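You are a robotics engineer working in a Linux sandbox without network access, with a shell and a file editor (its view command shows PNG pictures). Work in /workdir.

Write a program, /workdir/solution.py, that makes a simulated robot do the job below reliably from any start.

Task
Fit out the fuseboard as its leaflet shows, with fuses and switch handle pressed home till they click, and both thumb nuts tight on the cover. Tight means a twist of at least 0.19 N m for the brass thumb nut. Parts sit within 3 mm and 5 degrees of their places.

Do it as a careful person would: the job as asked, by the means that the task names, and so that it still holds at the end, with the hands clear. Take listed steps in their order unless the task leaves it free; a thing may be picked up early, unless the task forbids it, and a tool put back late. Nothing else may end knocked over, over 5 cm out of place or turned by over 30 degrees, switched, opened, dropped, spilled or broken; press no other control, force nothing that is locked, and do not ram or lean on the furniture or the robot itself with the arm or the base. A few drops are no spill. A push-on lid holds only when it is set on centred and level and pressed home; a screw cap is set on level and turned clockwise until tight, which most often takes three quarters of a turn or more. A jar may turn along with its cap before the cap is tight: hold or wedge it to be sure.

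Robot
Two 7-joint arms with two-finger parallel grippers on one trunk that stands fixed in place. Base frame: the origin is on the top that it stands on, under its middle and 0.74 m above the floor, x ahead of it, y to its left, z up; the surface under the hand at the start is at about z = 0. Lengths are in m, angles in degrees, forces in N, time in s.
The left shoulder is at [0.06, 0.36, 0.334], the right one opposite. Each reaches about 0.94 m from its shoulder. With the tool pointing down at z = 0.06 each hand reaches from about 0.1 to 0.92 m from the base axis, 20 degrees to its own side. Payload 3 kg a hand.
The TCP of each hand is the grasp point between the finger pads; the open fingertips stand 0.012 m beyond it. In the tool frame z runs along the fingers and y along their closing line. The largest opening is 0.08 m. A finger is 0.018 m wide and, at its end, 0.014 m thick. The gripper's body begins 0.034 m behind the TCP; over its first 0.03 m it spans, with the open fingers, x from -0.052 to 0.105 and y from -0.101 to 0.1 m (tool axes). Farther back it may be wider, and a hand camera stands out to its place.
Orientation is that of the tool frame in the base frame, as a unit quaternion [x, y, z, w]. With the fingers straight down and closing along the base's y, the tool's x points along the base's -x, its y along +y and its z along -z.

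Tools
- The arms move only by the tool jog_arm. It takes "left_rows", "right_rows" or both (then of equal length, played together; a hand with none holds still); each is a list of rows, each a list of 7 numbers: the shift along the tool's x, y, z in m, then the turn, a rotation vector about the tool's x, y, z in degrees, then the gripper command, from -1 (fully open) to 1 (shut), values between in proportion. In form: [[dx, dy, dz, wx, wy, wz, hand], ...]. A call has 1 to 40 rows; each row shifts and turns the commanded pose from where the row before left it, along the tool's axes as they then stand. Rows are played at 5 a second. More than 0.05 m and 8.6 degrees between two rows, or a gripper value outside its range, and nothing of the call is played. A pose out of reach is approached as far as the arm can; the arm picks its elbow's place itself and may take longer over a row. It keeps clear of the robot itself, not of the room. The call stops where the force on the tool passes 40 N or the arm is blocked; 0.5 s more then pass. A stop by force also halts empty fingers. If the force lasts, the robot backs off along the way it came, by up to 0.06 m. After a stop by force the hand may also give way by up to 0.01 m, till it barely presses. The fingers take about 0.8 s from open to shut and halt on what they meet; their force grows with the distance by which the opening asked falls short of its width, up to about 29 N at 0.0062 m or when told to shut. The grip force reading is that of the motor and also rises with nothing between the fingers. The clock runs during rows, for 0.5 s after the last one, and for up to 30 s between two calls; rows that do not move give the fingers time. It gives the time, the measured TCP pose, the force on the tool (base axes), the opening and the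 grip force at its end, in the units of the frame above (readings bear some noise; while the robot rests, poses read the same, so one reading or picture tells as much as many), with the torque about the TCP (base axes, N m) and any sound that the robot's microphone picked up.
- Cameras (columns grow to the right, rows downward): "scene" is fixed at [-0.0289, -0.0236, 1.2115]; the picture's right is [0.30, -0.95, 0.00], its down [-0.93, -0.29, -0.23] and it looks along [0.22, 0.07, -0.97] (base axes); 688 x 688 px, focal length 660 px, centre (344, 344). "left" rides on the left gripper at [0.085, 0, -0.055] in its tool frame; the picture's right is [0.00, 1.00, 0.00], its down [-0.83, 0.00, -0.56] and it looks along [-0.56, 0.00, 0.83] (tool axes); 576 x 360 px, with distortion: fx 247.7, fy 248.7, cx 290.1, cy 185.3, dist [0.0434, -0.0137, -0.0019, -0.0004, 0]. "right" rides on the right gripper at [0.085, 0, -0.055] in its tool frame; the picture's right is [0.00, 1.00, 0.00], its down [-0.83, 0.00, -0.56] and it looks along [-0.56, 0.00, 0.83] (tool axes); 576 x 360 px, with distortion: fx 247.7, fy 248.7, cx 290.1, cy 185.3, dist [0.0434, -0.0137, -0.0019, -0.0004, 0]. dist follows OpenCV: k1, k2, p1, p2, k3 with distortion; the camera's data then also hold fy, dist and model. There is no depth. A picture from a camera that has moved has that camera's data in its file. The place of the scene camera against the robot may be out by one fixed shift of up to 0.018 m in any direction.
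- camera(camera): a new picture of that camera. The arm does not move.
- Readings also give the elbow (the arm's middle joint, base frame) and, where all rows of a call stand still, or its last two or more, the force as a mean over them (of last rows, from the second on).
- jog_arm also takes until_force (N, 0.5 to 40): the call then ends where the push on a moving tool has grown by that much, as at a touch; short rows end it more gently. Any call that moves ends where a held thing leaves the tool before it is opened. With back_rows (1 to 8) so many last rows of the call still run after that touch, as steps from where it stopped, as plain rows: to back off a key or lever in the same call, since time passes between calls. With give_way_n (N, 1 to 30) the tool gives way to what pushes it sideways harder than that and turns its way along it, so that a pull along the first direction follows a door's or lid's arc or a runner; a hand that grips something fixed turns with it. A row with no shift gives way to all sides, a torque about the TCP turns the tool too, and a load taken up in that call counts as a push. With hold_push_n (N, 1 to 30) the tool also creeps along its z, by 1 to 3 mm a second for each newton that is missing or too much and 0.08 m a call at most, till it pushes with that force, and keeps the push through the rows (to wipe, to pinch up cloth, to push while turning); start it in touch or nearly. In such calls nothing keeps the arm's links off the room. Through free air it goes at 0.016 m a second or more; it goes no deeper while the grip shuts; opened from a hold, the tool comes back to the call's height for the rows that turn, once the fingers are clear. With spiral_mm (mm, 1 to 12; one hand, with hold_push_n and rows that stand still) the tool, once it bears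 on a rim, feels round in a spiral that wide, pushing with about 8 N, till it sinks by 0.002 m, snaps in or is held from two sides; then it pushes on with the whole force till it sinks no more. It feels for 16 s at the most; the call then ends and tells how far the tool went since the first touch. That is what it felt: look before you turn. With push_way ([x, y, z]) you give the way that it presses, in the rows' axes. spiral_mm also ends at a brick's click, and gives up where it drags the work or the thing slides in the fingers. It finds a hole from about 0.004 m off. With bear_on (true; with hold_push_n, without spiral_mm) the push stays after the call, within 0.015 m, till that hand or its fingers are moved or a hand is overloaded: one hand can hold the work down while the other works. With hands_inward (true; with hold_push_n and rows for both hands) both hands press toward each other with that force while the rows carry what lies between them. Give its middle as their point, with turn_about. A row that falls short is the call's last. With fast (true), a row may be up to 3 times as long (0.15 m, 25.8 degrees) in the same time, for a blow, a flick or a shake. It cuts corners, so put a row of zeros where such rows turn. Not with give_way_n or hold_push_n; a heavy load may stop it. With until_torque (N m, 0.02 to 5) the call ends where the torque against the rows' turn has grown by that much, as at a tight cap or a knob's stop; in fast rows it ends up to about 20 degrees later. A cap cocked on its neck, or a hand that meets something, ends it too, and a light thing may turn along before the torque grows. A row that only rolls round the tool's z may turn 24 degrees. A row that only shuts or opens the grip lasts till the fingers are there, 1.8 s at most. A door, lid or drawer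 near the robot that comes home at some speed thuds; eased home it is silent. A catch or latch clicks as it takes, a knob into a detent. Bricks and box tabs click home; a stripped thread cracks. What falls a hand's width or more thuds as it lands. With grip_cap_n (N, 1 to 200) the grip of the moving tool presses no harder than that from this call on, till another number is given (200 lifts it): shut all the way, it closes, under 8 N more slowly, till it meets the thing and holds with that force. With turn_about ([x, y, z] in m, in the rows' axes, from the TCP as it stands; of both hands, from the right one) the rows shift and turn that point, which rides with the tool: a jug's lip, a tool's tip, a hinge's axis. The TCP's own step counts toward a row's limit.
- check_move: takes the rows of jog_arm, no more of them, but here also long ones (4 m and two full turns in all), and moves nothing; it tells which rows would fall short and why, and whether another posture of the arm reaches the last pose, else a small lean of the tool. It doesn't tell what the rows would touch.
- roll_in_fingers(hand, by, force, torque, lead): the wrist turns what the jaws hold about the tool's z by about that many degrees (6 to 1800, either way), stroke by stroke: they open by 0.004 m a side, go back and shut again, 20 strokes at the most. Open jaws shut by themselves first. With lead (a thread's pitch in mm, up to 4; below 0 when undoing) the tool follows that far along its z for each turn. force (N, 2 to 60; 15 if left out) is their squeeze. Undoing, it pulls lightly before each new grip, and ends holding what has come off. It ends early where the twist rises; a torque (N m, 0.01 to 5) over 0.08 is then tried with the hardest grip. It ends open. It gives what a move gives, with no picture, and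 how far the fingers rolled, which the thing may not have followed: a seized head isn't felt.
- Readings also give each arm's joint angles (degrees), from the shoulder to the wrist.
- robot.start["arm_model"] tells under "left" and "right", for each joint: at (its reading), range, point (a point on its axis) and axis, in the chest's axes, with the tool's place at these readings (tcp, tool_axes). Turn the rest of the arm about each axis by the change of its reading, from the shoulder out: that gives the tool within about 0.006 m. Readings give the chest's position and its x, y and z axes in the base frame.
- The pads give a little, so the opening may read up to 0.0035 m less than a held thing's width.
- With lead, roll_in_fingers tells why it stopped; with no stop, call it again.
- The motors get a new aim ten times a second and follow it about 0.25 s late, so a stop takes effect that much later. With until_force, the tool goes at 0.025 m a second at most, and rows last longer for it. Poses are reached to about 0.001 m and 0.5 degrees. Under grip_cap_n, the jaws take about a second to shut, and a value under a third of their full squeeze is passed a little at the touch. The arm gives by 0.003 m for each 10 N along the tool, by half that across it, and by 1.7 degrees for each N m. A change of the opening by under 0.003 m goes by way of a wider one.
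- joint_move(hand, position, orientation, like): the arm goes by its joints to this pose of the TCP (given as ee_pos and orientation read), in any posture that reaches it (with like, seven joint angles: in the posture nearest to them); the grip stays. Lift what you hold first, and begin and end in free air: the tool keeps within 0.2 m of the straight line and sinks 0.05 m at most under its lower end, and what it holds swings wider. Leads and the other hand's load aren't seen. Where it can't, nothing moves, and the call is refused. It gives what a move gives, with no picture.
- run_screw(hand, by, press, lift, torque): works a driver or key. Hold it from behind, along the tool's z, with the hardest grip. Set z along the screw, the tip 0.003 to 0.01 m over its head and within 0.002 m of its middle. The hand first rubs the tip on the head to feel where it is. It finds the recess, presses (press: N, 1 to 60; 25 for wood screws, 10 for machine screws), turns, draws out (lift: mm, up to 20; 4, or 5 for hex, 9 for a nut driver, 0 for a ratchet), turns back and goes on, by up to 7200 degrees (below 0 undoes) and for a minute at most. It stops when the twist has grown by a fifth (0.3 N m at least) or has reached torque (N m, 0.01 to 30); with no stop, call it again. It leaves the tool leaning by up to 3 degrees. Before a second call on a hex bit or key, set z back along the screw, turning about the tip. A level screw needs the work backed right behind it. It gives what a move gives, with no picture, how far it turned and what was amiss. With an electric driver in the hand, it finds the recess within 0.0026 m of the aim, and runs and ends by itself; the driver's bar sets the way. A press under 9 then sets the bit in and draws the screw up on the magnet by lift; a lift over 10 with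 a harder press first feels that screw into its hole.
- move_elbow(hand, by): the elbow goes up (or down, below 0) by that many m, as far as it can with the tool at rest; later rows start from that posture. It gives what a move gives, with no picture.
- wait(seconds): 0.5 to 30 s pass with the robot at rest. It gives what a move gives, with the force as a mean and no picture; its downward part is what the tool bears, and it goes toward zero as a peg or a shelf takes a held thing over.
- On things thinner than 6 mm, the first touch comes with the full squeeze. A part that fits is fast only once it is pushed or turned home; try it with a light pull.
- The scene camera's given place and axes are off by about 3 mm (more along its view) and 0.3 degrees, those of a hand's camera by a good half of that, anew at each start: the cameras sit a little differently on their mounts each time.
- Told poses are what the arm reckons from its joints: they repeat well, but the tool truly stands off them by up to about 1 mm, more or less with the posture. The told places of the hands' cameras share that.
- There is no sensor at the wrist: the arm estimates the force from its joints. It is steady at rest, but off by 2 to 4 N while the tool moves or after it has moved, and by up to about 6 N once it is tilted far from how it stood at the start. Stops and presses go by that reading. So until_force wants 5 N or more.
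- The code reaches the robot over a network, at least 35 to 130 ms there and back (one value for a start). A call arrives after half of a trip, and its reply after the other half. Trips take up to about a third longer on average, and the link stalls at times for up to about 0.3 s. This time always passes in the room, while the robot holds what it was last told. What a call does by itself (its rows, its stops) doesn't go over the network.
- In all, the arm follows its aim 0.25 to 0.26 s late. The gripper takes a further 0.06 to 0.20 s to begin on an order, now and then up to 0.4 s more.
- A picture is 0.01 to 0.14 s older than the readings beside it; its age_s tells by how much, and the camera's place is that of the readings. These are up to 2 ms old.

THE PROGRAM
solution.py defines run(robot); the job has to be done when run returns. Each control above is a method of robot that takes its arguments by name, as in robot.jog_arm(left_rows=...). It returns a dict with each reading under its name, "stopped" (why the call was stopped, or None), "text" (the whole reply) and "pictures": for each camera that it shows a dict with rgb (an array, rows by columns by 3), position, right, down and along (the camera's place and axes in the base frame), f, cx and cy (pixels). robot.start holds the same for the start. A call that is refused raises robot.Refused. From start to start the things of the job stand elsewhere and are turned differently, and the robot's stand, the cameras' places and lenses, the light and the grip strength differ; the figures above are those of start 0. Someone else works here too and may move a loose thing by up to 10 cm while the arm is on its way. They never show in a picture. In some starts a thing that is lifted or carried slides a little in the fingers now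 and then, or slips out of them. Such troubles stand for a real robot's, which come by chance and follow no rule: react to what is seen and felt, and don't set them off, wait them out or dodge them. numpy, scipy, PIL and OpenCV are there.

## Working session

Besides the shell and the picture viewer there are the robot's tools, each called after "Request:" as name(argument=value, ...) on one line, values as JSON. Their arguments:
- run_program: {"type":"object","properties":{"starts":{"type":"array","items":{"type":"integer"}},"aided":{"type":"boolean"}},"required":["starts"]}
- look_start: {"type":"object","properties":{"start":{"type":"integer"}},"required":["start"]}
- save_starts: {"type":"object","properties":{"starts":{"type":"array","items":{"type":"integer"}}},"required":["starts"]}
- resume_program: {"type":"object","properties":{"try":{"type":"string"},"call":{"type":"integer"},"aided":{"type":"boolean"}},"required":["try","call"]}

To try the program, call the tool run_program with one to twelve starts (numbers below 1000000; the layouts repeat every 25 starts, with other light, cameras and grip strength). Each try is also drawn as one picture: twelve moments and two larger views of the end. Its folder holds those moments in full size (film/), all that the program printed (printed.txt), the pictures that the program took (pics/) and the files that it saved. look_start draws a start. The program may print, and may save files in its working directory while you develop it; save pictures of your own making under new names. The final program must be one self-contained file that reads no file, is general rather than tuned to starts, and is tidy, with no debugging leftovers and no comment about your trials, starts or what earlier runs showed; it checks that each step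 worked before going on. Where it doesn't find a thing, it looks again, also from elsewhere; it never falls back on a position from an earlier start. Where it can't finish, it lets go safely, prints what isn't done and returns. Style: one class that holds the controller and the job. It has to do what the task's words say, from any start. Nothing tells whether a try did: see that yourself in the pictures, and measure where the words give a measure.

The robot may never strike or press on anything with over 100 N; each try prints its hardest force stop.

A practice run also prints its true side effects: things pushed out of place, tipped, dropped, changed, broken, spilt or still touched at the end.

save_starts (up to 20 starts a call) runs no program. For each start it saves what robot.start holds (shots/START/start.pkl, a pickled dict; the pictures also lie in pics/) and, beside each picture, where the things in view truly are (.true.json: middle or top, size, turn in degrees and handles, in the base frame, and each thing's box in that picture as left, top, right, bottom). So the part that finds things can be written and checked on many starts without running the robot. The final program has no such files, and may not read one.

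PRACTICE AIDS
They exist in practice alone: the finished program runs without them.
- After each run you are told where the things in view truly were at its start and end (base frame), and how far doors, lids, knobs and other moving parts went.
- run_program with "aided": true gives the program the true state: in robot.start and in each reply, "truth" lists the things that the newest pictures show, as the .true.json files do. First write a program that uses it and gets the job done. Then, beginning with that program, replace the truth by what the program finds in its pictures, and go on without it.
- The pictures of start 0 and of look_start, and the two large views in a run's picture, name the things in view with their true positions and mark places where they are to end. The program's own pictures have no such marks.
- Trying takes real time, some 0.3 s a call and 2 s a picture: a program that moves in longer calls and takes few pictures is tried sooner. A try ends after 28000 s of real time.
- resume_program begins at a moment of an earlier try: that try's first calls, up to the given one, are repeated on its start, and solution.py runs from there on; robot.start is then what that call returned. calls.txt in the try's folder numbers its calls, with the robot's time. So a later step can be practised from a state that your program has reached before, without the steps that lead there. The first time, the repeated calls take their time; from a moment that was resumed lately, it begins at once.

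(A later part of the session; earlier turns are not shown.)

View /workdir/runs/043_start109/film.png

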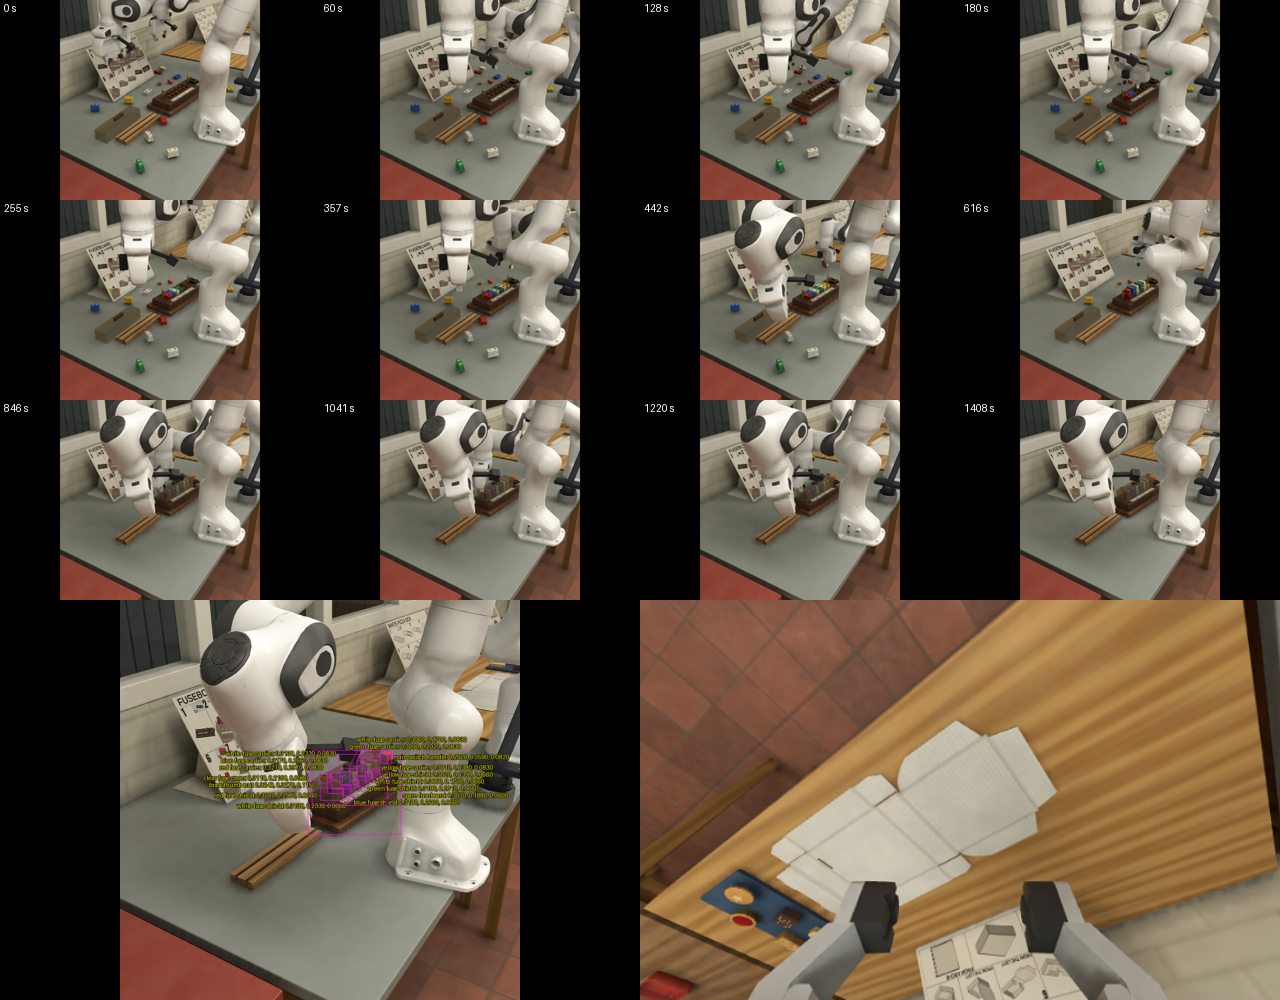

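View /workdir/runs/043_start111/film.png

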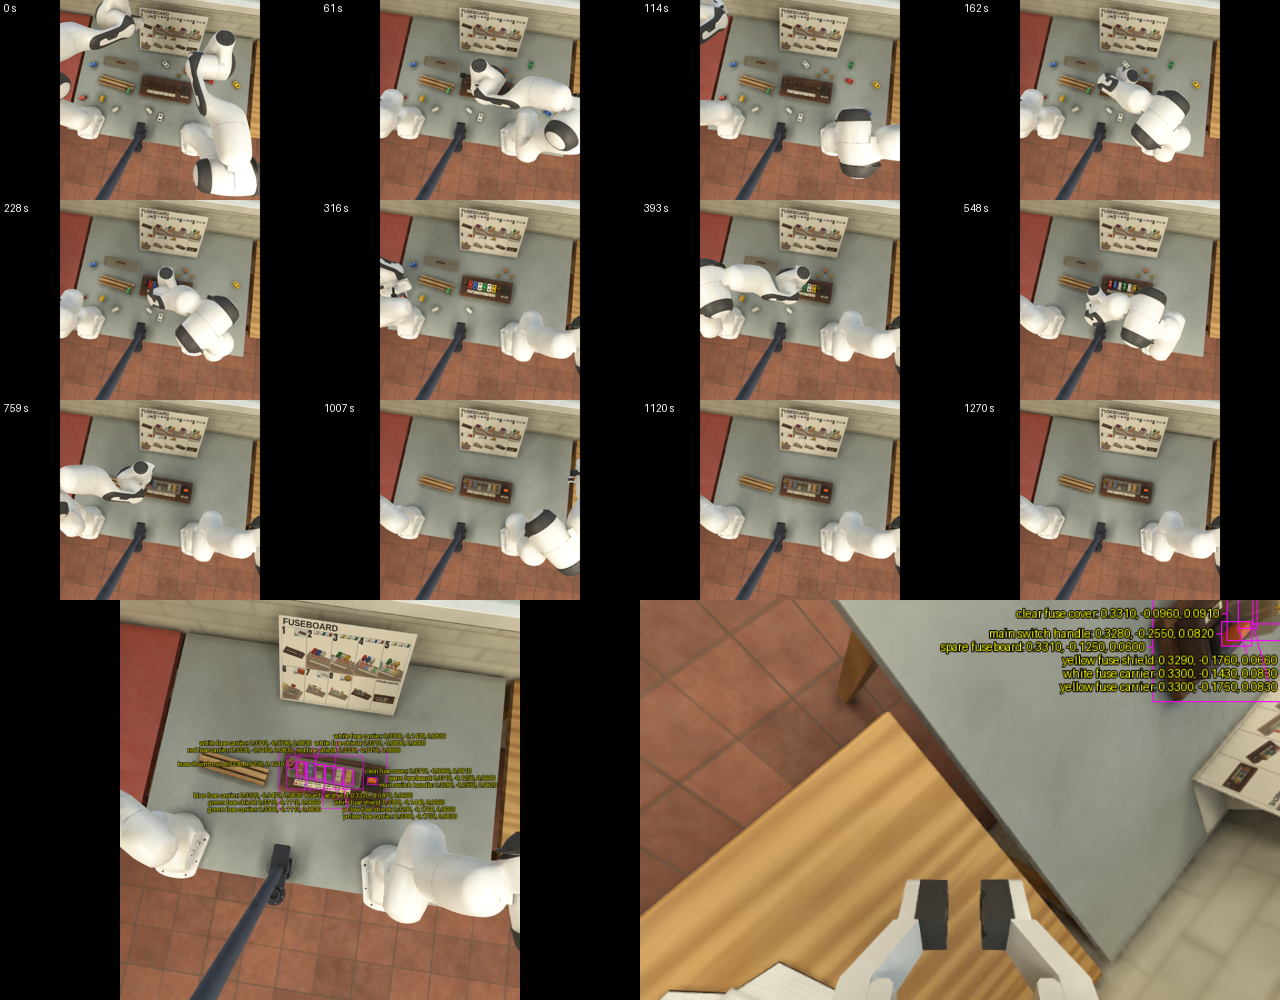

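```bash
cd /workdir && cat tmp/t20.py; grep -n camera runs/043_start111/calls.txt | awk -F'[: ]' '{printf "%s(%s) ", $2, $3}'; echo; ls runs/043_start111/pics | grep png | tr '\n' ' '; cat dev/tail.py; ls dev
```

```text
import cv2,numpy as np,glob,sys,json
run=sys.argv[1]; ims=[]
for n in sys.argv[2:]:
    f=glob.glob(f'runs/{run}/pics/{int(n):03d}_*.png')[0]; im=cv2.imread(f)[::-1,::-1].copy()
    j=json.load(open(f[:-3]+'json'))
    cv2.putText(im,f.split('/')[-1][:-4]+' %.2f %.2f %.2f'%tuple(j['position']),(5,20),0,.6,(0,255,255),2); ims.append(im)
while len(ims)%3: ims.append(ims[0]*0)
cv2.imwrite('tmp/a.png',np.vstack([np.hstack(ims[i:i+3]) for i in range(0,len(ims),3)]))
5(9.7) 7(12.7) 9(15.0) 11(16.9) 13(18.8) 18(26.9) 20(29.8) 22(32.1) 24(34.8) 26(36.8) 28(61.5) 30(65.9) 35(76.1) 37(80.8) 43(120.5) 45(122.2) 48(125.9) 53(131.0) 55(133.2) 61(139.5) 66(146.6) 68(148.4) 71(152.3) 76(160.0) 78(162.1) 84(169.1) 92(183.9) 94(185.6) 97(190.1) 102(194.6) 104(196.8) 110(203.2) 117(215.2) 119(216.8) 122(220.5) 127(225.2) 129(228.1) 135(234.4) 143(248.0) 145(250.4) 148(254.3) 153(258.8) 155(260.9) 161(267.8) 168(280.0) 170(281.6) 173(285.5) 178(290.9) 180(293.0) 186(299.4) 193(312.0) 195(313.7) 198(317.7) 203(323.2) 205(325.1) 211(333.4) 215(338.8) 217(340.3) 220(344.4) 225(349.6) 227(351.8) 234(364.4) 239(369.3) 241(370.8) 244(374.5) 249(380.3) 251(383.0) 258(396.1) 263(403.1) 265(404.6) 268(408.3) 273(414.9) 275(416.9) 282(428.9) 290(444.4) 292(445.9) 295(449.8) 300(454.2) 302(455.9) 309(467.4) 314(474.2) 316(475.9) 319(479.5) 324(484.6) 326(486.5) 332(494.6) 336(499.7) 338(501.1) 341(504.9) 346(509.3) 348(511.1) 355(523.0) 361(532.6) 363(534.4) 366(537.8) 371(542.9) 373(544.6) 379(552.6) 386(568.5) 388(569.9) 391(573.8) 396(578.7) 398(580.6) 405(591.8) 410(597.9) 412(599.5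) 415(603.2) 420(609.4) 422(611.2) 428(617.5) 433(625.4) 435(626.8) 438(631.2) 443(638.0) 445(639.4) 451(649.0) 456(655.5) 458(657.2) 461(660.5) 466(666.0) 468(667.6) 474(673.5) 478(677.8) 480(680.1) 484(686.5) 486(688.2) 489(691.7) 494(697.8) 496(699.4) 501(719.6) 506(739.7) 511(759.4) 519(781.2) 521(782.9) 526(802.8) 531(822.3) 536(841.9) 548(872.1) 550(874.7) 553(880.6) 555(882.9) 559(889.2) 561(892.1) 563(894.4) 565(897.2) 567(899.2) 572(908.9) 574(911.9) 576(914.1) 578(917.0) 580(919.0) 585(929.0) 587(931.3) 589(933.0) 591(935.8) 593(938.6) 595(941.4) 597(944.0) 599(946.2) 604(955.5) 606(957.8) 608(959.7) 610(962.5) 612(965.1) 614(967.9) 616(970.6) 618(973.4) 623(985.9) 625(988.1) 627(991.2) 629(993.1) 631(995.3) 636(1005.3) 638(1007.5) 640(1010.5) 642(1012.4) 644(1014.5) 649(1025.1) 651(1027.1) 653(1028.9) 655(1031.2) 657(1033.7) 659(1036.9) 661(1039.7) 663(1041.8) 668(1052.0) 670(1054.7) 672(1056.5) 674(1059.6) 676(1062.0) 678(1065.2) 680(1068.0) 682(1070.1) 689(1083.6) 691(1085.8) 693(1088.8) 695(1090.9) 697(1093.5) 702(1103.1) 704(1106.0) 706(1108.3) 708(1111.2) 710(1113.1) 715(1123.1) 717(1125.5) 719(1128.0) 721(1131.5) 723(1134.2) 725(1137.0) 727(1138.8) 729(1141.0) 734(1150.2) 736(1153.2) 738(1154.9) 740(1158.5) 742(1161.1) 744(1163.9) 746(1165.8) 748(1167.8) 753(1179.7) 755(1181.9) 757(1184.1) 759(1185.9) 761(1187.5) 766(1197.5) 768(1199.9) 770(1202.3) 772(1204.1) 774(1205.5) 779(1215.6) 781(1218.3) 783(1220.3) 785(1223.4) 787(1225.7) 789(1228.9) 791(1231.5) 793(1233.6) 798(1242.9) 800(1244.9) 802(1246.7) 804(1249.0) 806(1251.4) 808(1254.5) 810(1257.2) 812(1259.3) 
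000_left.png 000_right.png 000_scene.png 006_left.png 009_left.png 011_left.png 013_left.png 016_left.png 022_right.png 024_right.png 027_right.png 029_right.png 031_right.png 034_right.png 036_right.png 043_left.png 046_left.png 054_right.png 056_right.png 059_right.png 065_right.png 067_right.png 074_right.png 080_right.png 082_right.png 086_right.png 091_right.png 094_right.png 100_right.png 110_left.png 112_left.png 115_left.png 121_left.png 123_left.png 130_left.png 138_right.png 140_right.png 143_right.png 148_right.png 151_right.png 157_right.png 166_left.png 168_left.png 172_left.png 177_left.png 179_left.png 186_left.png 193_right.png 195_right.png 199_right.png 204_right.png 206_right.png 213_right.png 220_left.png 222_left.png 226_left.png 231_left.png 233_left.png 240_left.png 244_left.png 246_left.png 249_left.png 254_left.png 257_left.png 264_left.png 269_left.png 272_left.png 275_left.png 280_left.png 282_left.png 290_left.png 295_left.png 297_left.png 300_left.png 306_left.png 308_left.png 315_left.png 324_right.png 326_right.png 329_right.png 334_right.png 336_right.png 344_right.png 349_right.png 351_right.png 354_right.png 359_right.png 361_right.png 368_right.png 372_right.png 374_right.png 377_right.png 382_right.png 384_right.png 392_right.png 398_right.png 400_right.png 403_right.png 408_right.png 410_right.png 417_right.png 424_left.png 426_left.png 429_left.png 435_left.png 437_left.png 444_left.png 449_left.png 451_left.png 454_left.png 460_left.png 462_left.png 468_left.png 473_left.png 475_left.png 478_left.png 483_left.png 485_left.png 492_left.png 497_left.png 499_left.png 502_left.png 507_left.png 509_left.png 515_left.png 519_left.png 522_left.png 526_left.png 528_left.png 531_left.png 536_left.png 538_left.png 544_left.png 549_left.png 555_left.png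 563_left.png 565_left.png 571_left.png 576_left.png 581_left.png 594_left.png 596_left.png 599_left.png 601_left.png 605_left.png 607_left.png 609_left.png 611_left.png 613_left.png 619_right.png 621_right.png 623_right.png 625_right.png 627_right.png 632_left.png 634_left.png 636_left.png 638_left.png 640_left.png 642_left.png 644_left.png 646_left.png 652_right.png 654_right.png 656_right.png 658_right.png 660_right.png 662_right.png 664_right.png 666_right.png 671_left.png 673_left.png 675_left.png 677_left.png 679_left.png 684_right.png 687_right.png 689_right.png 691_right.png 693_right.png 698_left.png 700_left.png 702_left.png 704_left.png 706_left.png 708_left.png 710_left.png 712_left.png 717_right.png 719_right.png 721_right.png 723_right.png 726_right.png 728_right.png 730_right.png 732_right.png 739_left.png 741_left.png 743_left.png 745_left.png 747_left.png 752_right.png 754_right.png 756_right.png 758_right.png 760_right.png 766_left.png 768_left.png 770_left.png 772_left.png 774_left.png 776_left.png 778_left.png 780_left.png 785_right.png 787_right.png 789_right.png 791_right.png 793_right.png 795_right.png 797_right.png 799_right.png 805_left.png 807_left.png 809_left.png 811_left.png 813_left.png 818_right.png 820_right.png 822_right.png 824_right.png 826_right.png 831_left.png 833_left.png 835_left.png 837_left.png 839_left.png 841_left.png 843_left.png 845_left.png 851_right.png 853_right.png 855_right.png 857_right.png 859_right.png 861_right.png 863_right.png 865_right.png 

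# ================================================================ DEV ONLY
import os, pickle, time, traceback, functools, base64, zlib
np.set_printoptions(precision=4, suppress=True, linewidth=200)
_LOG = open("log.txt", "w")
_S = SimpleNamespace(n=0, depth=0, last=None, truth=None)
def L(*a):
    print("  " * _S.depth + " ".join(str(x) for x in a), file=_LOG, flush=True)
def P(pose):
    if pose is None: return "None"
    return "(%.1f %.1f %.1f y%.1f l%.1f)" % (*pose[:3, 3] * 1e3, heading(pose), lean(pose))
def show(v):
    if isinstance(v, np.ndarray) and v.shape == (4, 4): return P(v)
    if isinstance(v, np.ndarray): return str(v.round(3)) if v.size < 8 else "arr%s" % (v.shape,)
    if isinstance(v, SimpleNamespace):
        if hasattr(v, "kind"): return "<%s %s %s %.2f>" % (v.paint, v.kind, P(v.pose), v.score)
        if hasattr(v, "pick"): return "<plan %s c%.1f pick%s hold%s open %.1f to%s>" % (v.hand + ("" if v.direct else "DETOUR"), v.cost, P(v.pick.pose), P(v.hold), v.opening * 1e3, P(v.target))
        if hasattr(v, "hover"): return "<way %s>" % P(v.pose)
        return "<ns>"
    if isinstance(v, (list, tuple)): return "[%s]" % (", ".join(map(show, v)) if len(v) < 4 else len(v))
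    if isinstance(v, float): return "%.4g" % v
    return str(v)
class Logged:
    def __init__(s, robot):
        s._r = robot; s.start = robot.start; s.Refused = robot.Refused; _S.last = robot.start
    def __getattr__(s, name):
        def call(**k):
            try: r = getattr(s._r, name)(**k)
            except s.Refused as e:
                L("REFUSED", name, str(e)[:200], np.round(k.get("like", 0))); raise
            _S.n += 1
            if name == "camera":
                h = k["camera"]; d = dict(r["pictures"][h]); d["cam"] = h; d["truth"] = _S.truth = r.get("truth")
                d["read"] = {a: b for a, b in _S.last.items() if a not in ("pictures", "truth")}
                pickle.dump(d, open("p%04d.pkl" % _S.n, "wb")); L("#%d" % _S.n, "camera", h)
            elif name == "check_move":
                if "every row" not in r["text"]: L("#%d" % _S.n, "check", r["text"][:200].replace("\n", " "))
            else:
                _S.last = r
                h = k.get("hand") or ("left" if "left_rows" in k else "right")
                pose = frame(Rotation.from_quat(r[h + "_orientation"]).as_matrix(), r[h + "_ee_pos"])
                L("#%d" % _S.n, "t%.0f" % r["clock"], name[:5], h[0], len(k.get(h + "_rows", [])) or "", "uf%s" % k["until_force"] if "until_force" in k else "", P(pose),
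                  "F", r[h + "_wrist_force"], "Tz", r[h + "_wrist_torque"][2], "w%.1f" % (r[h + "_width"] * 1e3), "g%.0f" % r[h + "_finger_force"], *([np.round(r[h + "_joint angles"]).astype(int).tolist(), "off%.0f" % abs(np.subtract(r[h + "_joint angles"], k["like"])).max()] if "like" in k else []), *(["STOP", r["stopped"][:110]] if r["stopped"] else []), *(["HEARD", r["heard"]] if r.get("heard") else []))
            return r
        return call
def _trace(name, after=None):
    fn = getattr(Fitter, name)
    @functools.wraps(fn)
    def wrapped(self, *a, **k):
        L(">", name, *map(show, a)); _S.depth += 1; t = time.process_time()
        try: r = fn(self, *a, **k)
        finally: _S.depth -= 1
        L("<", name, show(r), "%.1fs" % (time.process_time() - t) if time.process_time() - t > 1 else "", after(self, r, *a) if after else "")
        return r
    setattr(Fitter, name, wrapped)
def truth_err(thing, pose):
    c = centre_of(thing, pose)
    ts = [t for t in _S.truth or [] if "size" in t and thing.kind in t["name"]]
    if not ts: return ""
    t = min(ts, key=lambda t: np.linalg.norm(c - t["centre"]))
    return "TRUE err %s yaw %s tilt %s z %s" % (((c - t["centre"]) * 1e3).round(1), t.get("yaw"), t.get("tilt"), t.get("foot_top_z"))
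def _things(self, r, *a):
    for t in self.things: L("   ", show(t), "seated" * (t.seat is not None))
    for h in HANDS: L("    mount", h, self.mounts[h].error[:3, 3] * 1e3, Rotation.from_matrix(self.mounts[h].error[:3, :3]).as_rotvec(degrees=True))
    return ""
def _load(self, r, hand):
    t = self.loads[hand]
    return "hold %s score %.2f %s" % (P(t.hold), t.score, truth_err(t, self.tool(hand) @ t.hold))
for _n, _a in dict(survey=_things, plan_next_move=None, feel_for_seat=None, feels_tight=None, free_nuts=None, way_to=None, fetch=None, set_down=None, put_aside=None, press_home=None, insert=None,
                   is_seated=lambda s, r, h, t, f: show(t) + truth_err(t, s.board.pose @ f), measure_load=_load,
                   measure_board=lambda s, r, v: "score %.2f" % s.board.score, find_board_again=None, install=None, tighten=None, reach_for_nut=None, stand_clear=None).items():
    if hasattr(Fitter, _n): _trace(_n, _a)
_observe = Fitter.observe
def observe(self, views, *a, **k):
    before = [(t.pose, t.score) for t in self.things]; t0 = time.process_time()
    r = _observe(self, views, *a, **k)
    for t, (p, sc) in zip(self.things, before):
        if t.pose is not p:
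            L("  obs", show(t), "" if p is None or t.pose is None else "moved %.1f %.1f" % (apart(p, t.pose) * 1e3, angle(p, t.pose)), "NEW" * (p is None), "LOST" * (t.pose is None))
    if time.process_time() - t0 > 1.5: L("  observe took %.1f" % (time.process_time() - t0))
    return r
Fitter.observe = observe
_look_round = Fitter.look_round
def look_round(self, *a):
    L("LOOKROUND"); return _look_round(self, *a)
Fitter.look_round = look_round
_travel = Fitter.travel
def travel(self, hand, goal):
    r = _travel(self, hand, goal)
    if not r: L("TRAVEL FAILED", hand, np.degrees(goal).round(0), "from", np.degrees(self.posture(hand)).round(0))
    return r
Fitter.travel = travel
def dump_state(self):
    d = {k: v for k, v in self.__dict__.items() if k not in ("robot", "readings", "memo")}
    shapes = [t.shape for t in self.things]
    for t in self.things: t.shape = None
    pickle.dump(d, open("ck%04d.pkl" % _S.n, "wb"))
    for t, s in zip(self.things, shapes): t.shape = s
    L("CHECKPOINT", _S.n)
for _n in ("install", "tighten", "free_nuts"):
    def _ck(fn):
        def wrapped(self, *a, **k):
            dump_state(self); return fn(self, *a, **k)
        return wrapped
    if hasattr(Fitter, _n): setattr(Fitter, _n, _ck(getattr(Fitter, _n)))
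def restore(robot, blob, n):
    f = Fitter.__new__(Fitter); f.__dict__.update(pickle.loads(zlib.decompress(base64.b64decode(blob))))
    f.robot, f.readings, f.memo = robot, robot.start, {}; _S.n = n
    for t in f.things: t.shape = SHAPES[t.kind]
    return f
_run = run
def run(robot):
    robot = Logged(robot); L(os.getcwd())
    try:
        if "experiment" in globals(): experiment(robot)
        elif "BLOB" in globals():
            f = restore(robot, BLOB, BLOB_N); f.work(); f.stand_clear(); print(f.to_do)
        else: _run(robot)
    except Exception:
        L(traceback.format_exc()); print(traceback.format_exc()[-700:])
    print("calls", _S.n, "clock", _S.last["clock"], "cpu %.0f" % time.process_time())
base.py
data.py
e1.py
e2.py
e3.py
e4.py
e5.py
e6.py
geo.py
kin0.py
lib.py
measure.py
sum.py
tail.py
x_arm.py
x_drop.py
x_drop2.py
x_fun.py
x_like.py
x_mast.py
x_nut.py
x_roll.py
x_self.py
x_tw.py
x_tw2.py
x_tw3.py
```

```bash
cd /workdir && python tmp/t20.py 043_start111 507 509 515 519 522 526 528 531 536 538 544 549 555 563 565 571 576 581 && sed -n 474,552p runs/043_start111/calls.txt | awk '{printf "%s:%s:%s  ", $1,$2,$4}'
```

```text
474:673.5:camera  475:674.6:jog_arm  476:675.8:jog_arm  477:677.8:joint_move  478:677.8:camera  479:680.1:joint_move  480:680.1:camera  481:682.4:jog_arm  482:686.4:joint_move  483:686.4:check_move  484:686.5:camera  485:688.2:jog_arm  486:688.2:camera  487:690.7:jog_arm  488:691.6:jog_arm  489:691.7:camera  490:692.7:jog_arm  491:694.4:jog_arm  492:697.7:joint_move  493:697.8:check_move  494:697.8:camera  495:699.4:jog_arm  496:699.4:camera  497:700.4:jog_arm  498:701.6:jog_arm  499:718.8:jog_arm  500:719.5:jog_arm  501:719.6:camera  502:720.6:jog_arm  503:721.7:jog_arm  504:738.7:jog_arm  505:739.5:jog_arm  506:739.7:camera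  507:740.7:jog_arm  508:741.7:jog_arm  509:758.6:jog_arm  510:759.4:jog_arm  511:759.4:camera  512:760.3:jog_arm  513:761.3:jog_arm  514:778.1:jog_arm  515:778.8:jog_arm  516:780.0:jog_arm  517:781.1:joint_move  518:781.1:check_move  519:781.2:camera  520:782.8:jog_arm  521:782.9:camera  522:784.0:jog_arm  523:785.0:jog_arm  524:802.0:jog_arm  525:802.8:jog_arm  526:802.8:camera  527:803.8:jog_arm  528:804.8:jog_arm  529:821.5:jog_arm  530:822.2:jog_arm  531:822.3:camera  532:823.3:jog_arm  533:824.4:jog_arm  534:841.1:jog_arm  535:841.9:jog_arm  536:841.9:camera  537:843.0:jog_arm  538:844.0:jog_arm  539:860.8:jog_arm  540:861.5:jog_arm  541:862.7:jog_arm  542:865.5:jog_arm  543:866.2:jog_arm  544:867.2:jog_arm  545:868.3:jog_arm  546:869.5:jog_arm  547:872.0:joint_move  548:872.1:camera  549:874.7:joint_move  550:874.7:camera  551:878.2:jog_arm  552:880.6:joint_move  
```

View /workdir/tmp/a.png

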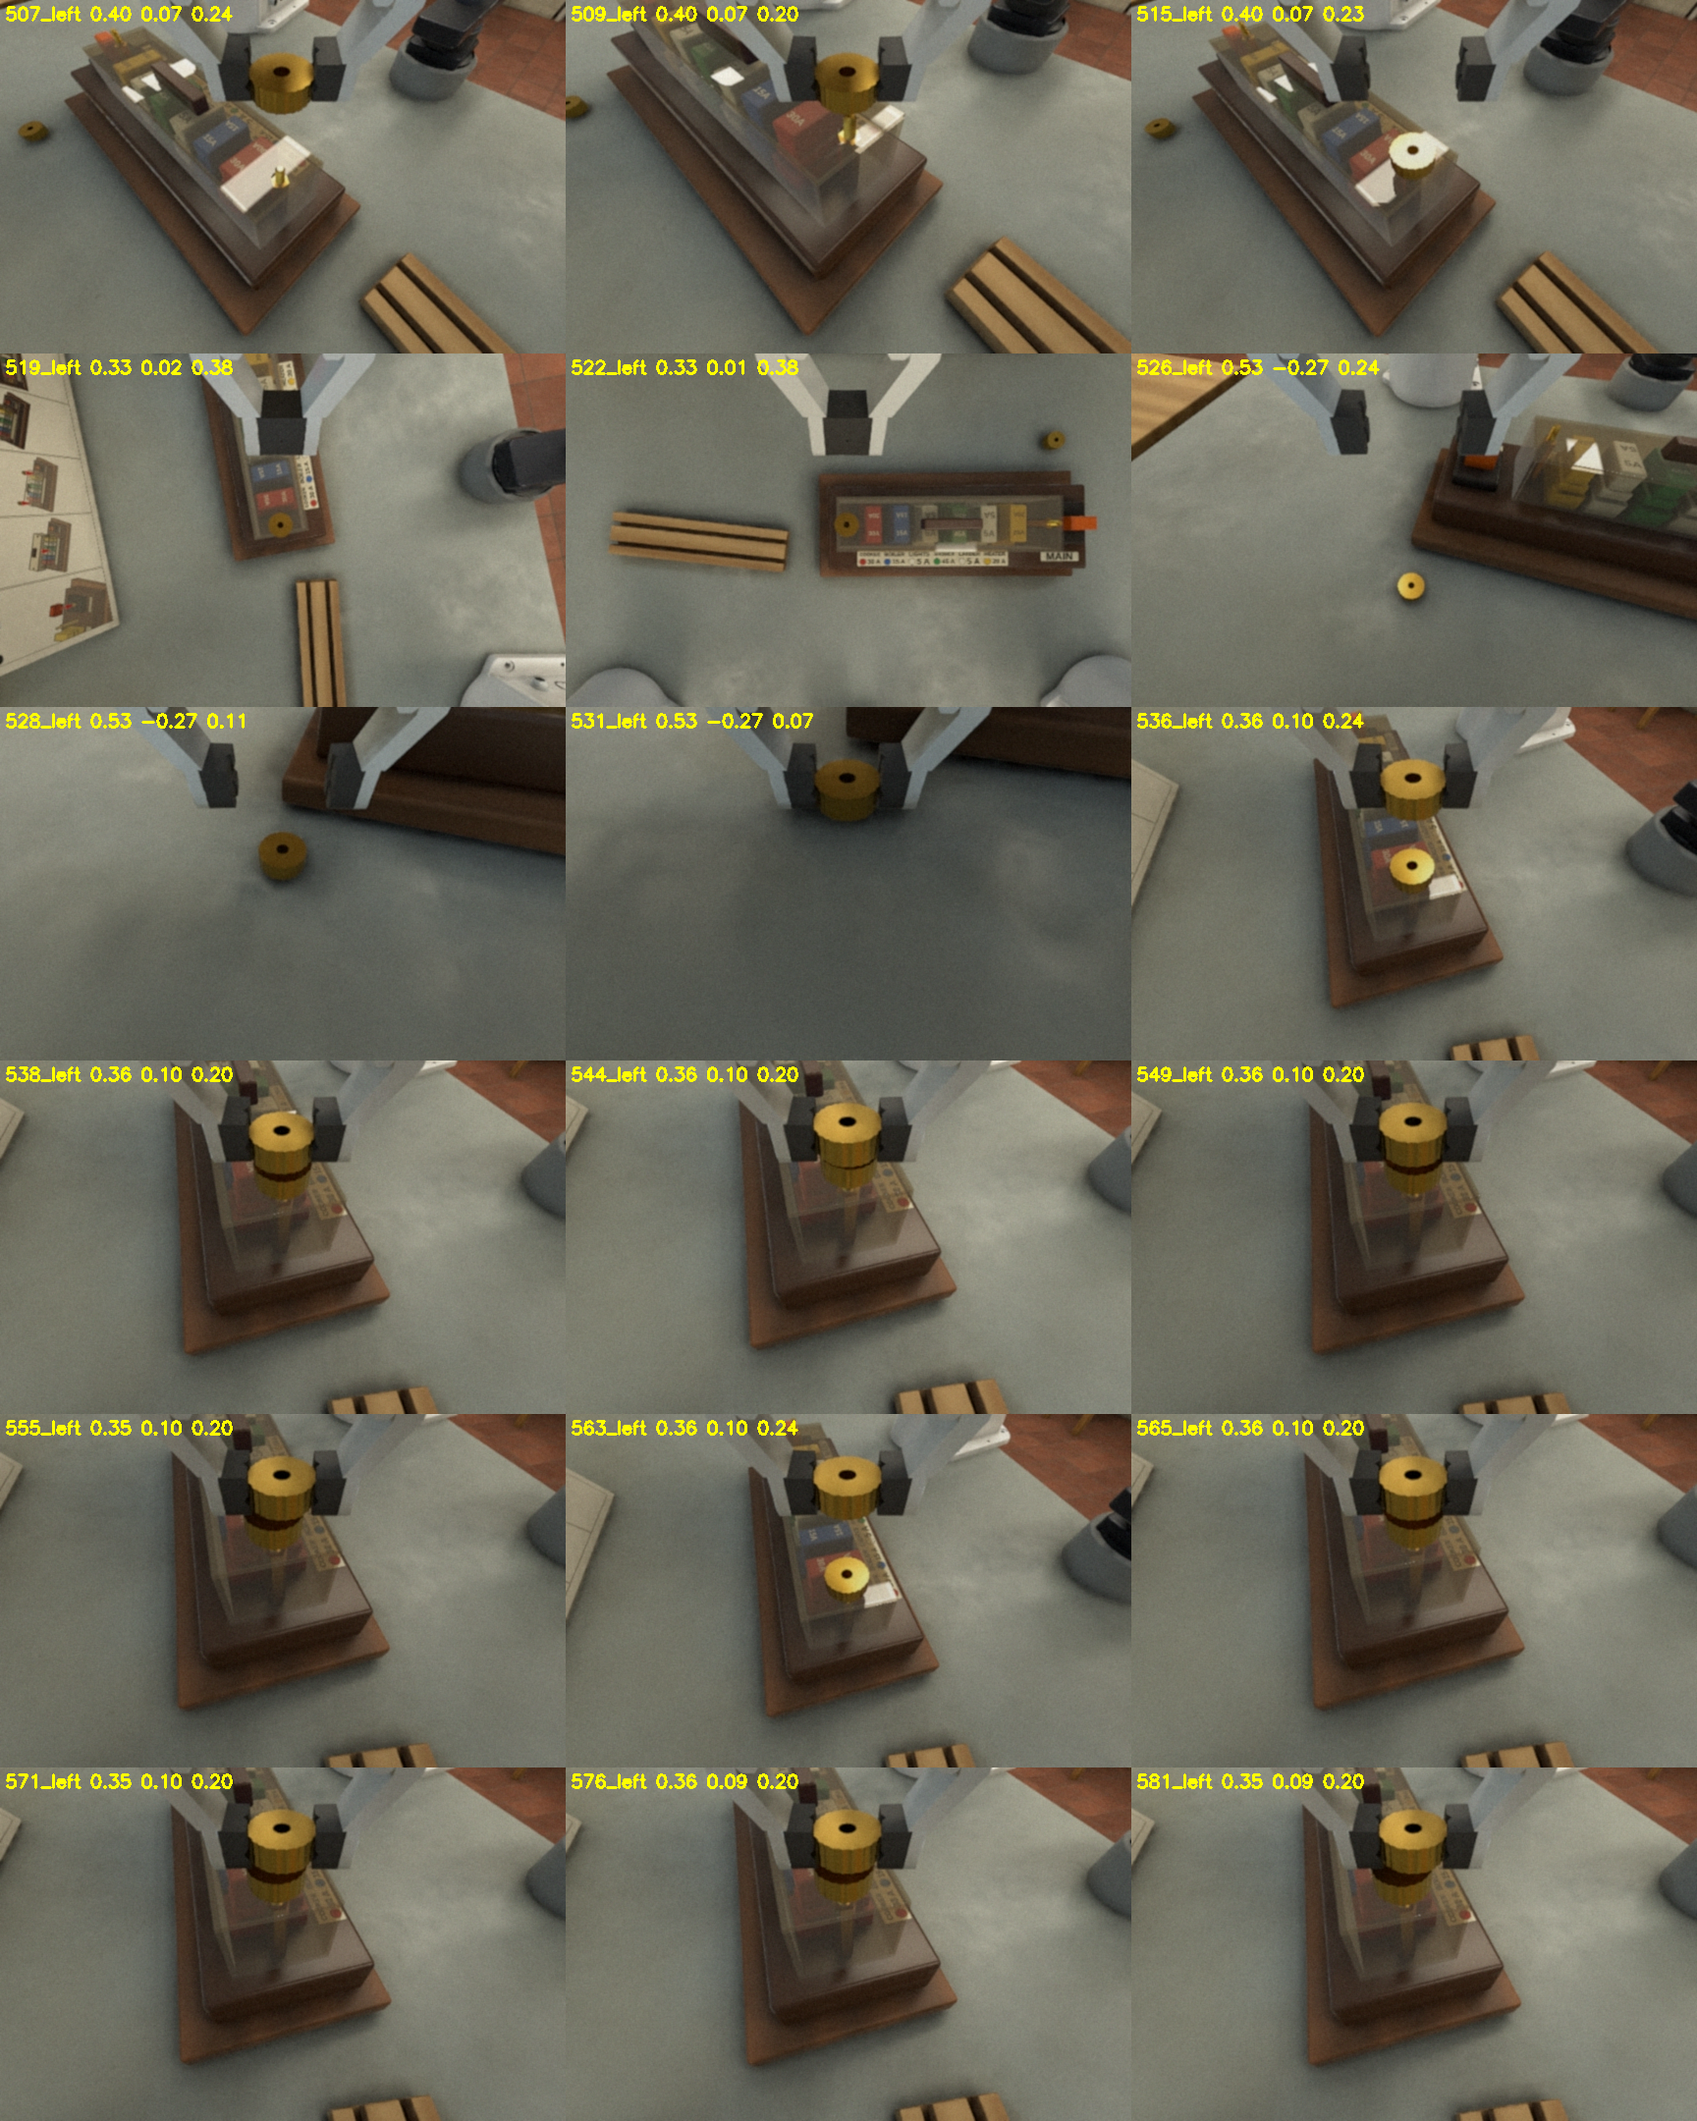

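```bash
cd /workdir && for f in dev/x_tw.py dev/x_tw2.py dev/x_tw3.py; do echo "== $f"; cat $f; done; ls runs | tail -32 | tr '\n' ' '; cat build.py
```

```text
== dev/x_tw.py
def experiment(robot):
    hand = "right"; R = robot._r
    def jog(rows, **k): return R.jog_arm(**{hand + "_rows": rows}, **k)
    def yaw():
        t = R.camera(camera=hand)["truth"]; p = np.array(_S.last[hand + "_ee_pos"])
        n = min([x for x in t if "nut" in x["name"]], key=lambda x: np.linalg.norm(p - x["centre"]))
        assert np.linalg.norm(p - n["centre"]) < 0.03
        return n["yaw"]
    def row(d, g): return [0, 0, 0, 0, 0, d, g]
    OPEN = 0.15
    def hd(r): return heading(frame(Rotation.from_quat(r[hand + "_orientation"]).as_matrix()))
    h0 = hd(R.start)
    def turned(r): return (h0 - hd(r) + 20) % 360 - 20
    def to(r, goal, g=OPEN):
        d = goal - turned(r); n = int(abs(d) // 24) + 1
        return jog([row(0, g)] + [row(round(d / n, 1), g)] * n + [row(0, g)])
    def undo(r):
        for _ in range(4):
            y = yaw()
            if -15 < y < 100: break
            r = to(r, 72); r = jog([row(0, 1)] * 2, grip_cap_n=200); r = to(r, 72 - min(72, -8 - y + (y < -57) * 20), 1)
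        return to(r, 0)
    r = R.start; L("start", yaw())
    for th in (0.06, 0.1, 0.14, 0.17, 0.19, 0.21, 0.24, 0.28, 0.32, 0.1, 0.19, 0.24):
        r = undo(r); y0 = yaw(); r = jog([row(0, OPEN)], grip_cap_n=200)
        n = int((y0 + 25) / 6)
        r = jog([row(0, 1)] + [row(6, 1)] * n + [row(1.5, 1)] * (39 - n), until_torque=th); a = turned(r); s = str(r["stopped"])[:60]; r = to(r, a)
        L("th", th, "from", y0, "tool %.1f" % a, "nut", yaw(), s[14:18], "torque" in str(s) or s)
    for cap, vary in ((23, 0), (23, 7), (23, 0), (23, 7), (20, 7)):
        r = undo(r); ys = []; fs = []
        for s in range(8):
            r = to(r, (s * vary) % 30)
            r = jog([row(0, 1)] + [row(24, 1)] * 8 + [row(0, 1)] * 2, grip_cap_n=cap); fs.append(r[hand + "_finger_force"]); r = to(r, 0); ys.append(int(yaw()))
        out = []
        for th in (0.17, 0.19, 0.21, 0.17, 0.19, 0.21):
            r = jog([row(0, 1)] + [row(6, 1)] * 5, until_torque=th); out.append("%.2f:%s" % (th, round(turned(r)) if r["stopped"] else "no")); r = to(r, 0)
        L("cap", cap, "vary", vary, "force %.1f" % np.mean(fs), ys, *out, yaw())
== dev/x_tw2.py
def experiment(robot):
    hand = "right"; R = robot._r
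    def jog(rows, **k): return R.jog_arm(**{hand + "_rows": rows}, **k)
    def row(d, g): return [0, 0, 0, 0, 0, d, g]
    OPEN = 0.15
    def hd(r): return heading(frame(Rotation.from_quat(r[hand + "_orientation"]).as_matrix()))
    h0 = hd(R.start)
    def turned(r): return (h0 - hd(r) + 20) % 360 - 20
    def to(r, goal, g=OPEN):
        d = goal - turned(r); n = int(abs(d) // 24) + 1
        return jog([row(0, g)] + [row(round(d / n, 1), g)] * n + [row(0, g)] * 2)
    def probe(r, speed, th, rows):
        r = jog([row(0, 1)] + [row(speed, 1)] * rows, until_torque=th)
        return r, "%d/%.2f:%s" % (speed, th, round(turned(r)) if r["stopped"] else "no")
    def zero(): return np.mean([R.wait(seconds=0.5)[hand + "_wrist_torque"][2] for _ in range(4)])
    r = R.start; out = []
    for k in range(12):
        r = to(r, 216, 1); w = r[hand + "_width"]; r = to(r, 0)
    L("width", w)
    for k in range(3):
        r = to(r, 60); r = to(r, 0); a = zero(); r = to(r, 12); L("ccw %.3f cw %.3f" % (a, zero()))
    for pre in (0, 6, 12):
      for speed in (3, 6):
        out = []
        for th in (0.17, 0.19, 0.21, 0.25) * 3:
            r = to(r, 40); r = to(r, 0)
            if pre: r = to(r, pre)
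            r, s = probe(r, speed, th, 36 // speed); out.append(s[2:])
        L("pre", pre, "speed", speed, *out)
== dev/x_tw3.py
def experiment(robot):
    global L
    f = restore(robot, BLOB, BLOB_N); R = robot._r; f.robot = R; LL = L; L = lambda *a: None
    f.aims = {h: f.tool(h) for h in HANDS}; f.openings["right"] = NUT_OPENING
    nut = [t for t in f.things if t.kind == "nut" and t.seat is not None][0]
    def centre(hand, rot):
        f.roll(hand, NUT_OPENING, frame(rot), 0); f.glide(hand, frame(rot, (*f.aims[hand][:2, 3], 0.1545)))
        b = f.measure_board(f.look(hand)); f.move_board(b)
        m = frame(rot, (*(b @ nut.seat)[:2, 3], NUT_GRIP)); f.glide(hand, m, step=0.01); return m
    def peak(hand, m, start, name, cap=32):
        f.glide(hand, frame(f.aims[hand][:3, :3], m[:3, 3]), grip_cap_n=cap); out = []
        for th in (0.15, 0.17, 0.19, 0.21, 0.23, 0.25, 0.28):
            f.roll(hand, NUT_OPENING, m, start); f.openings[hand] = 0.0
            rows = [[0] * 5 + [s, 1] for s in (0, 6, 6, 6, 6, 6, 6)]
            f.jog(hand, rows, f.aims[hand] @ turn("z", 36.0), until_torque=th); out.append("+" if f.readings["stopped"] else "-")
            F, g, w = f.readings[hand + "_wrist_force"], f.readings[hand + "_finger_force"], f.width(hand)
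        f.roll(hand, NUT_OPENING, m, start); LL(hand, name, "".join(out), F, g, w, (m[:2, 3] * 1e3).round(1))
    hand = "right"; rot = pointing_down((0, 0, 0), -60.0)[:3, :3]; m = centre(hand, rot)
    for k in range(12):
        f.roll(hand, NUT_OPENING, m, -108); f.roll(hand, 0.0, m, 108)
    for start in (-108, -20, 60): peak(hand, centre(hand, rot), start, "roll %d" % start)
    for dz in (-2.5, 2.5): peak(hand, raised(centre(hand, rot), dz * MM), -108, "dz %g" % dz)
    peak(hand, centre(hand, rot), -108, "nocap", 200)
    for dx in (-4, 4): peak(hand, frame(rot, (centre(hand, rot) @ turn("z", -90.0) @ shift(dx * MM))[:3, 3]), -108, "dx %g" % dx)
    m = centre(hand, rot); f.glide(hand, raised(m, 0.06)); f.park("right")
    real = Fitter.descent
    Fitter.descent = lambda s, h, *a: real(s, h, *a) if h == "left" else None
    hand, way, swing = f.reach_for_nut(nut); LL(hand, swing); f.glide(hand, way.low); rot = way.pose[:3, :3]
    for start in (-swing, 0): peak(hand, centre(hand, rot), start, "roll %d" % start)
027_start33 027_start38 027_start42 028_start51 028_start53 028_start66 028_start69 028_start71 028_start72 029_start42 030_start42 031_start42 032_start51 033_start51 034_start51 035_start57 035_start68 035_start76 035_start88 035_start96 036_start72 037_start72 038_start72 039_start72 040_start51 041_start51 042_start51 043_start102 043_start104 043_start105 043_start109 043_start111 """build.py [dev [extra.py] [ckNNNN.pkl]]"""
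import sys,glob,base64,zlib,re
s=''.join(open(f).read() for f in sorted(glob.glob('/workdir/src/*.py')))
if len(sys.argv)>1:
    s+=open('/workdir/dev/tail.py').read()
    for a in sys.argv[2:]:
        if a.endswith('.py'): s+='\n'+open(a).read()
        else: s+='\nBLOB=%r\nBLOB_N=%d\n'%(base64.b64encode(zlib.compress(open(a,'rb').read())),int(re.search(r'ck(\d+)',a)[1]))
compile(s,'s','exec'); open('/workdir/solution.py','w').write(s); print(len(s.splitlines()),'lines')
```

```bash
cd /workdir && for r in runs/029* runs/03[0-4]*; do echo "== $r $(ls $r | grep -v '^p0' | tr '\n' ' ')"; cat $r/printed.txt | tail -40 | cut -c1-200; done | head -150
```

```text
== runs/029_start42 calls.txt film film.png log.txt pics printed.txt solution.py 
calls 0 clock 1368.3 cpu 4
== runs/030_start42 calls.txt film film.png log.txt pics printed.txt solution.py 
calls 0 clock 1173.6 cpu 3
== runs/031_start42 calls.txt film film.png log.txt pics printed.txt solution.py 
calls 0 clock 1173.6 cpu 3
== runs/032_start51 calls.txt film film.png log.txt printed.txt solution.py 
calls 0 clock 772.7 cpu 1
== runs/033_start51 calls.txt film film.png log.txt printed.txt solution.py 
calls 0 clock 772.7 cpu 1
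== runs/034_start51 calls.txt film film.png log.txt pics printed.txt solution.py 
calls 509 clock 772.7 cpu 3
```

```bash
cd /workdir && for r in 029_start42 030_start42 031_start42 034_start51; do echo "== $r"; grep -v "^ *[#<>]" runs/$r/log.txt | cut -c1-220 | head -50; done; sed -n 455,530p runs/043_start109/calls.txt | awk '{printf "%s:%s:%s  ", $1,$2,$4}'
```

```text
== 029_start42
/workdir/runs/029_start42
start -60.0
ladder 0.15:1>-60 0.20:8>-60 0.25:11>-60 0.30:10>-60 0.35:12>-60 0.40:11>-60
undone -60.0 40.9
ladder 0.05:0>-60 0.10:10>-60 0.14:7>-60 0.17:3>-60 0.19:13>-60 0.21:1>-60 0.24:1>-60 0.27:1>-60 0.30:5>-60 0.33:5>-60 0.36:11>-60
undone -60.0 41.3
cap 23 force 19.7 [-60.0, -60.0]
ladder 0.12:1>-60 0.15:0>-60 0.17:1>-60 0.19:2>-60 0.21:1>-60 0.24:2>-60 0.27:2>-60 0.30:2>-60
undone -60.0 41.2
cap 23 force 19.9 [-60.0, -60.0, -60.0, -60.0, -60.0, -60.0, -60.0, -60.0]
ladder 0.12:12>-60 0.15:-0>-60 0.17:0>-60 0.19:9>-60 0.21:11>-60 0.24:11>-60 0.27:1>-60 0.30:10>-60
undone -60.0 41.4
cap 18 force 16.8 [-60.0, -60.0]
ladder 0.12:1>-60 0.15:-0>-60 0.17:0>-60 0.19:1>-60 0.21:1>-60 0.24:1>-60 0.27:2>-60 0.30:2>-60
undone -60.0 41.3
cap 18 force 15.7 [-60.0, -61.0, -61.0, -61.0, -61.0, -61.0, -61.0, -61.0]
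ladder 0.12:0>-61 0.15:9>-61 0.17:7>-61 0.19:5>-61 0.21:2>-61 0.24:5>-61 0.27:4>-61 0.30:7>-61
undone -61.0 40.8
cap 12 force 8.5 [-61.0, -61.0, -61.0]
ladder 0.12:1>-61 0.15:0>-61 0.17:3>-61 0.19:2>-61 0.21:2>-61 0.24:3>-61 0.27:4>-61 0.30:5>-61
== 030_start42
/workdir/runs/030_start42
start -59.0
ladder 0.15:1>-59 0.20:0>-59 0.25:0>-59 0.30:22>-60 0.35:22>-61 0.40:23>-62
undone -42.0 40.9
ladder 0.05:0>-42 0.10:1>-43 0.14:1>-43 0.17:2>-44 0.19:3>-45 0.21:3>-45 0.24:3>-45 0.27:6>-47 0.30:7>-48 0.33:7>-48 0.36:9>-50
undone -10.0 40.7
cap 23 force 21.0 [-54.0, -56.0]
ladder 0.12:0>-56 0.15:0>-56 0.17:0>-56 0.19:2>-56 0.21:1>-56 0.24:17>-56 0.27:2>-56 0.30:15>-56
undone -14.0 40.9
cap 23 force 21.7 [-54.0, -55.0, -58.0, -59.0, -59.0, -59.0, -59.0, -59.0]
ladder 0.12:0>-60 0.15:1>-59 0.17:0>-60 0.19:1>-59 0.21:1>-59 0.24:0>-59 0.27:21>-60 0.30:22>-61
undone -43.0 41.1
cap 18 force 16.0 [-53.0, -53.0]
ladder 0.12:1>-52 0.15:-0>-51 0.17:0>-50 0.19:10>-51 0.21:8>-51 0.24:10>-51 0.27:14>-54 0.30:13>-54
undone -13.0 40.2
cap 18 force 16.2 [-50.0, -50.0, -52.0, -53.0, -53.0, -53.0, -54.0, -54.0]
ladder 0.12:1>-53 0.15:0>-52 0.17:1>-51 0.19:9>-51 0.21:10>-51 0.24:10>-51 0.27:12>-52 0.30:11>-52
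undone -11.0 41.2
cap 12 force 8.6 [-50.0, -52.0, -53.0]
ladder 0.12:12>-53 0.15:2>-52 0.17:1>-52 0.19:11>-52 0.21:1>-50 0.24:10>-51 0.27:11>-51 0.30:12>-52
== 031_start42
/workdir/runs/031_start42
start -59.0
th 0.06 from 13.0 tool 23.4 nut -10.0  6 ( True
th 0.1 from -10.0 tool 12.8 nut -23.0  5 ( True
th 0.14 from -8.0 tool 22.3 nut -31.0  12  True
th 0.17 from -7.0 tool 37.1 nut -45.0  18  True
th 0.19 from -14.0 tool 20.9 nut -34.0  14  True
th 0.21 from -8.0 tool 33.9 nut -43.0  19  True
th 0.24 from -8.0 tool 39.5 nut -47.0  22  True
th 0.28 from -12.0 tool 42.8 nut -53.0  25  True
th 0.32 from -9.0 tool 40.3 nut -49.0  23  True
th 0.1 from -10.0 tool 23.0 nut -33.0  12  True
th 0.19 from -8.0 tool 29.6 nut -38.0  16  True
th 0.24 from -9.0 tool 36.7 nut -45.0  20  True
cap 23 vary 0 force 21.2 [-56, -58, -59, -61, -61, -61, -62, -62] 0.17:2 0.19:21 0.21:22 0.17:22 0.19:22 0.21:21 -62.0
cap 23 vary 7 force 20.8 [-53, -53, -54, -54, -55, -55, -56, -58] 0.17:16 0.19:3 0.21:18 0.17:19 0.19:19 0.21:17 -59.0
cap 23 vary 0 force 20.8 [-55, -56, -57, -59, -59, -60, -60, -60] 0.17:4 0.19:20 0.21:23 0.17:20 0.19:20 0.21:29 -61.0
cap 23 vary 7 force 21.7 [-53, -54, -54, -55, -57, -58, -58, -58] 0.17:17 0.19:18 0.21:19 0.17:22 0.19:19 0.21:19 -59.0
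cap 20 vary 7 force 19.1 [-49, -51, -51, -52, -53, -55, -56, -56] 0.17:17 0.19:no 0.21:19 0.17:15 0.19:no 0.21:no -56.0
== 034_start51
/workdir/runs/034_start51
right roll -108 ------- [-0.9, -0.1, 2.9] 23.0 0.0242 [284.7 138.6]
right roll -20 ------- [-0.9, 0.9, 2.3] 23.3 0.0239 [283.6 138.8]
right roll 60 ------- [-1.5, 0.6, 1.9] 22.6 0.0239 [283.1 138.7]
right dz -2.5 ------- [-2.4, 0.5, 4.6] 22.9 0.0242 [283.1 138.9]
right dz 2.5 ------- [-3.5, -3.0, 3.0] 22.6 0.0239 [283.6 138.3]
right nocap ------- [1.8, 0.2, 1.9] 22.9 0.0239 [283.4 138.5]
right dx -4 ----+-- [0.9, -1.0, 1.5] 22.8 0.0239 [285.3 139.9]
right dx 4 -+----- [-0.5, 0.2, 1.4] 23.6 0.0239 [278.7 136. ]
left 108
left roll -108 +++++++ [-1.7, -1.3, -0.2] 23.0 0.0239 [280.4 136.9]
left roll 0 ++-+++- [-3.0, -0.2, 1.6] 23.1 0.0242 [280.  136.8]
455:724.9:jog_arm  456:726.3:jog_arm  457:726.4:camera  458:727.8:jog_arm  459:740.5:joint_move  460:741.5:jog_arm  461:744.1:joint_move  462:746.8:joint_move  463:746.9:check_move  464:747.0:camera  465:748.7:jog_arm  466:748.8:camera  467:751.2:jog_arm  468:752.3:jog_arm  469:752.4:camera  470:753.4:jog_arm  471:755.3:jog_arm  472:757.4:joint_move  473:757.5:check_move  474:757.7:camera  475:759.1:jog_arm  476:759.2:camera  477:760.2:jog_arm  478:761.4:jog_arm  479:762.2:jog_arm  480:763.8:jog_arm  481:765.0:jog_arm  482:765.1:camera  483:766.3:jog_arm  484:768.1:jog_arm  485:770.6:joint_move  486:770.7:check_move  487:771.7:jog_arm  488:771.8:camera  489:773.8:jog_arm  490:776.0:jog_arm  491:779.5:jog_arm  492:783.1:jog_arm  493:786.5:jog_arm  494:790.0:jog_arm  495:794.2:jog_arm  496:798.3:jog_arm  497:802.7:jog_arm  498:806.9:jog_arm  499:811.1:jog_arm  500:815.3:jog_arm  501:818.7:jog_arm  502:822.1:jog_arm  503:825.5:jog_arm  504:829.1:jog_arm  505:832.4:jog_arm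  506:835.8:jog_arm  507:839.0:jog_arm  508:842.4:jog_arm  509:845.9:jog_arm  510:849.3:jog_arm  511:851.1:jog_arm  512:853.9:jog_arm  513:857.4:jog_arm  514:859.8:jog_arm  515:863.4:jog_arm  516:867.7:jog_arm  517:869.2:jog_arm  518:872.3:jog_arm  519:875.5:jog_arm  520:877.5:jog_arm  521:880.5:jog_arm  522:884.7:jog_arm  523:887.2:jog_arm  524:891.0:jog_arm  525:894.2:jog_arm  526:895.6:jog_arm  527:897.7:jog_arm  528:898.8:joint_move  529:898.9:check_move  530:899.9:jog_arm  
```

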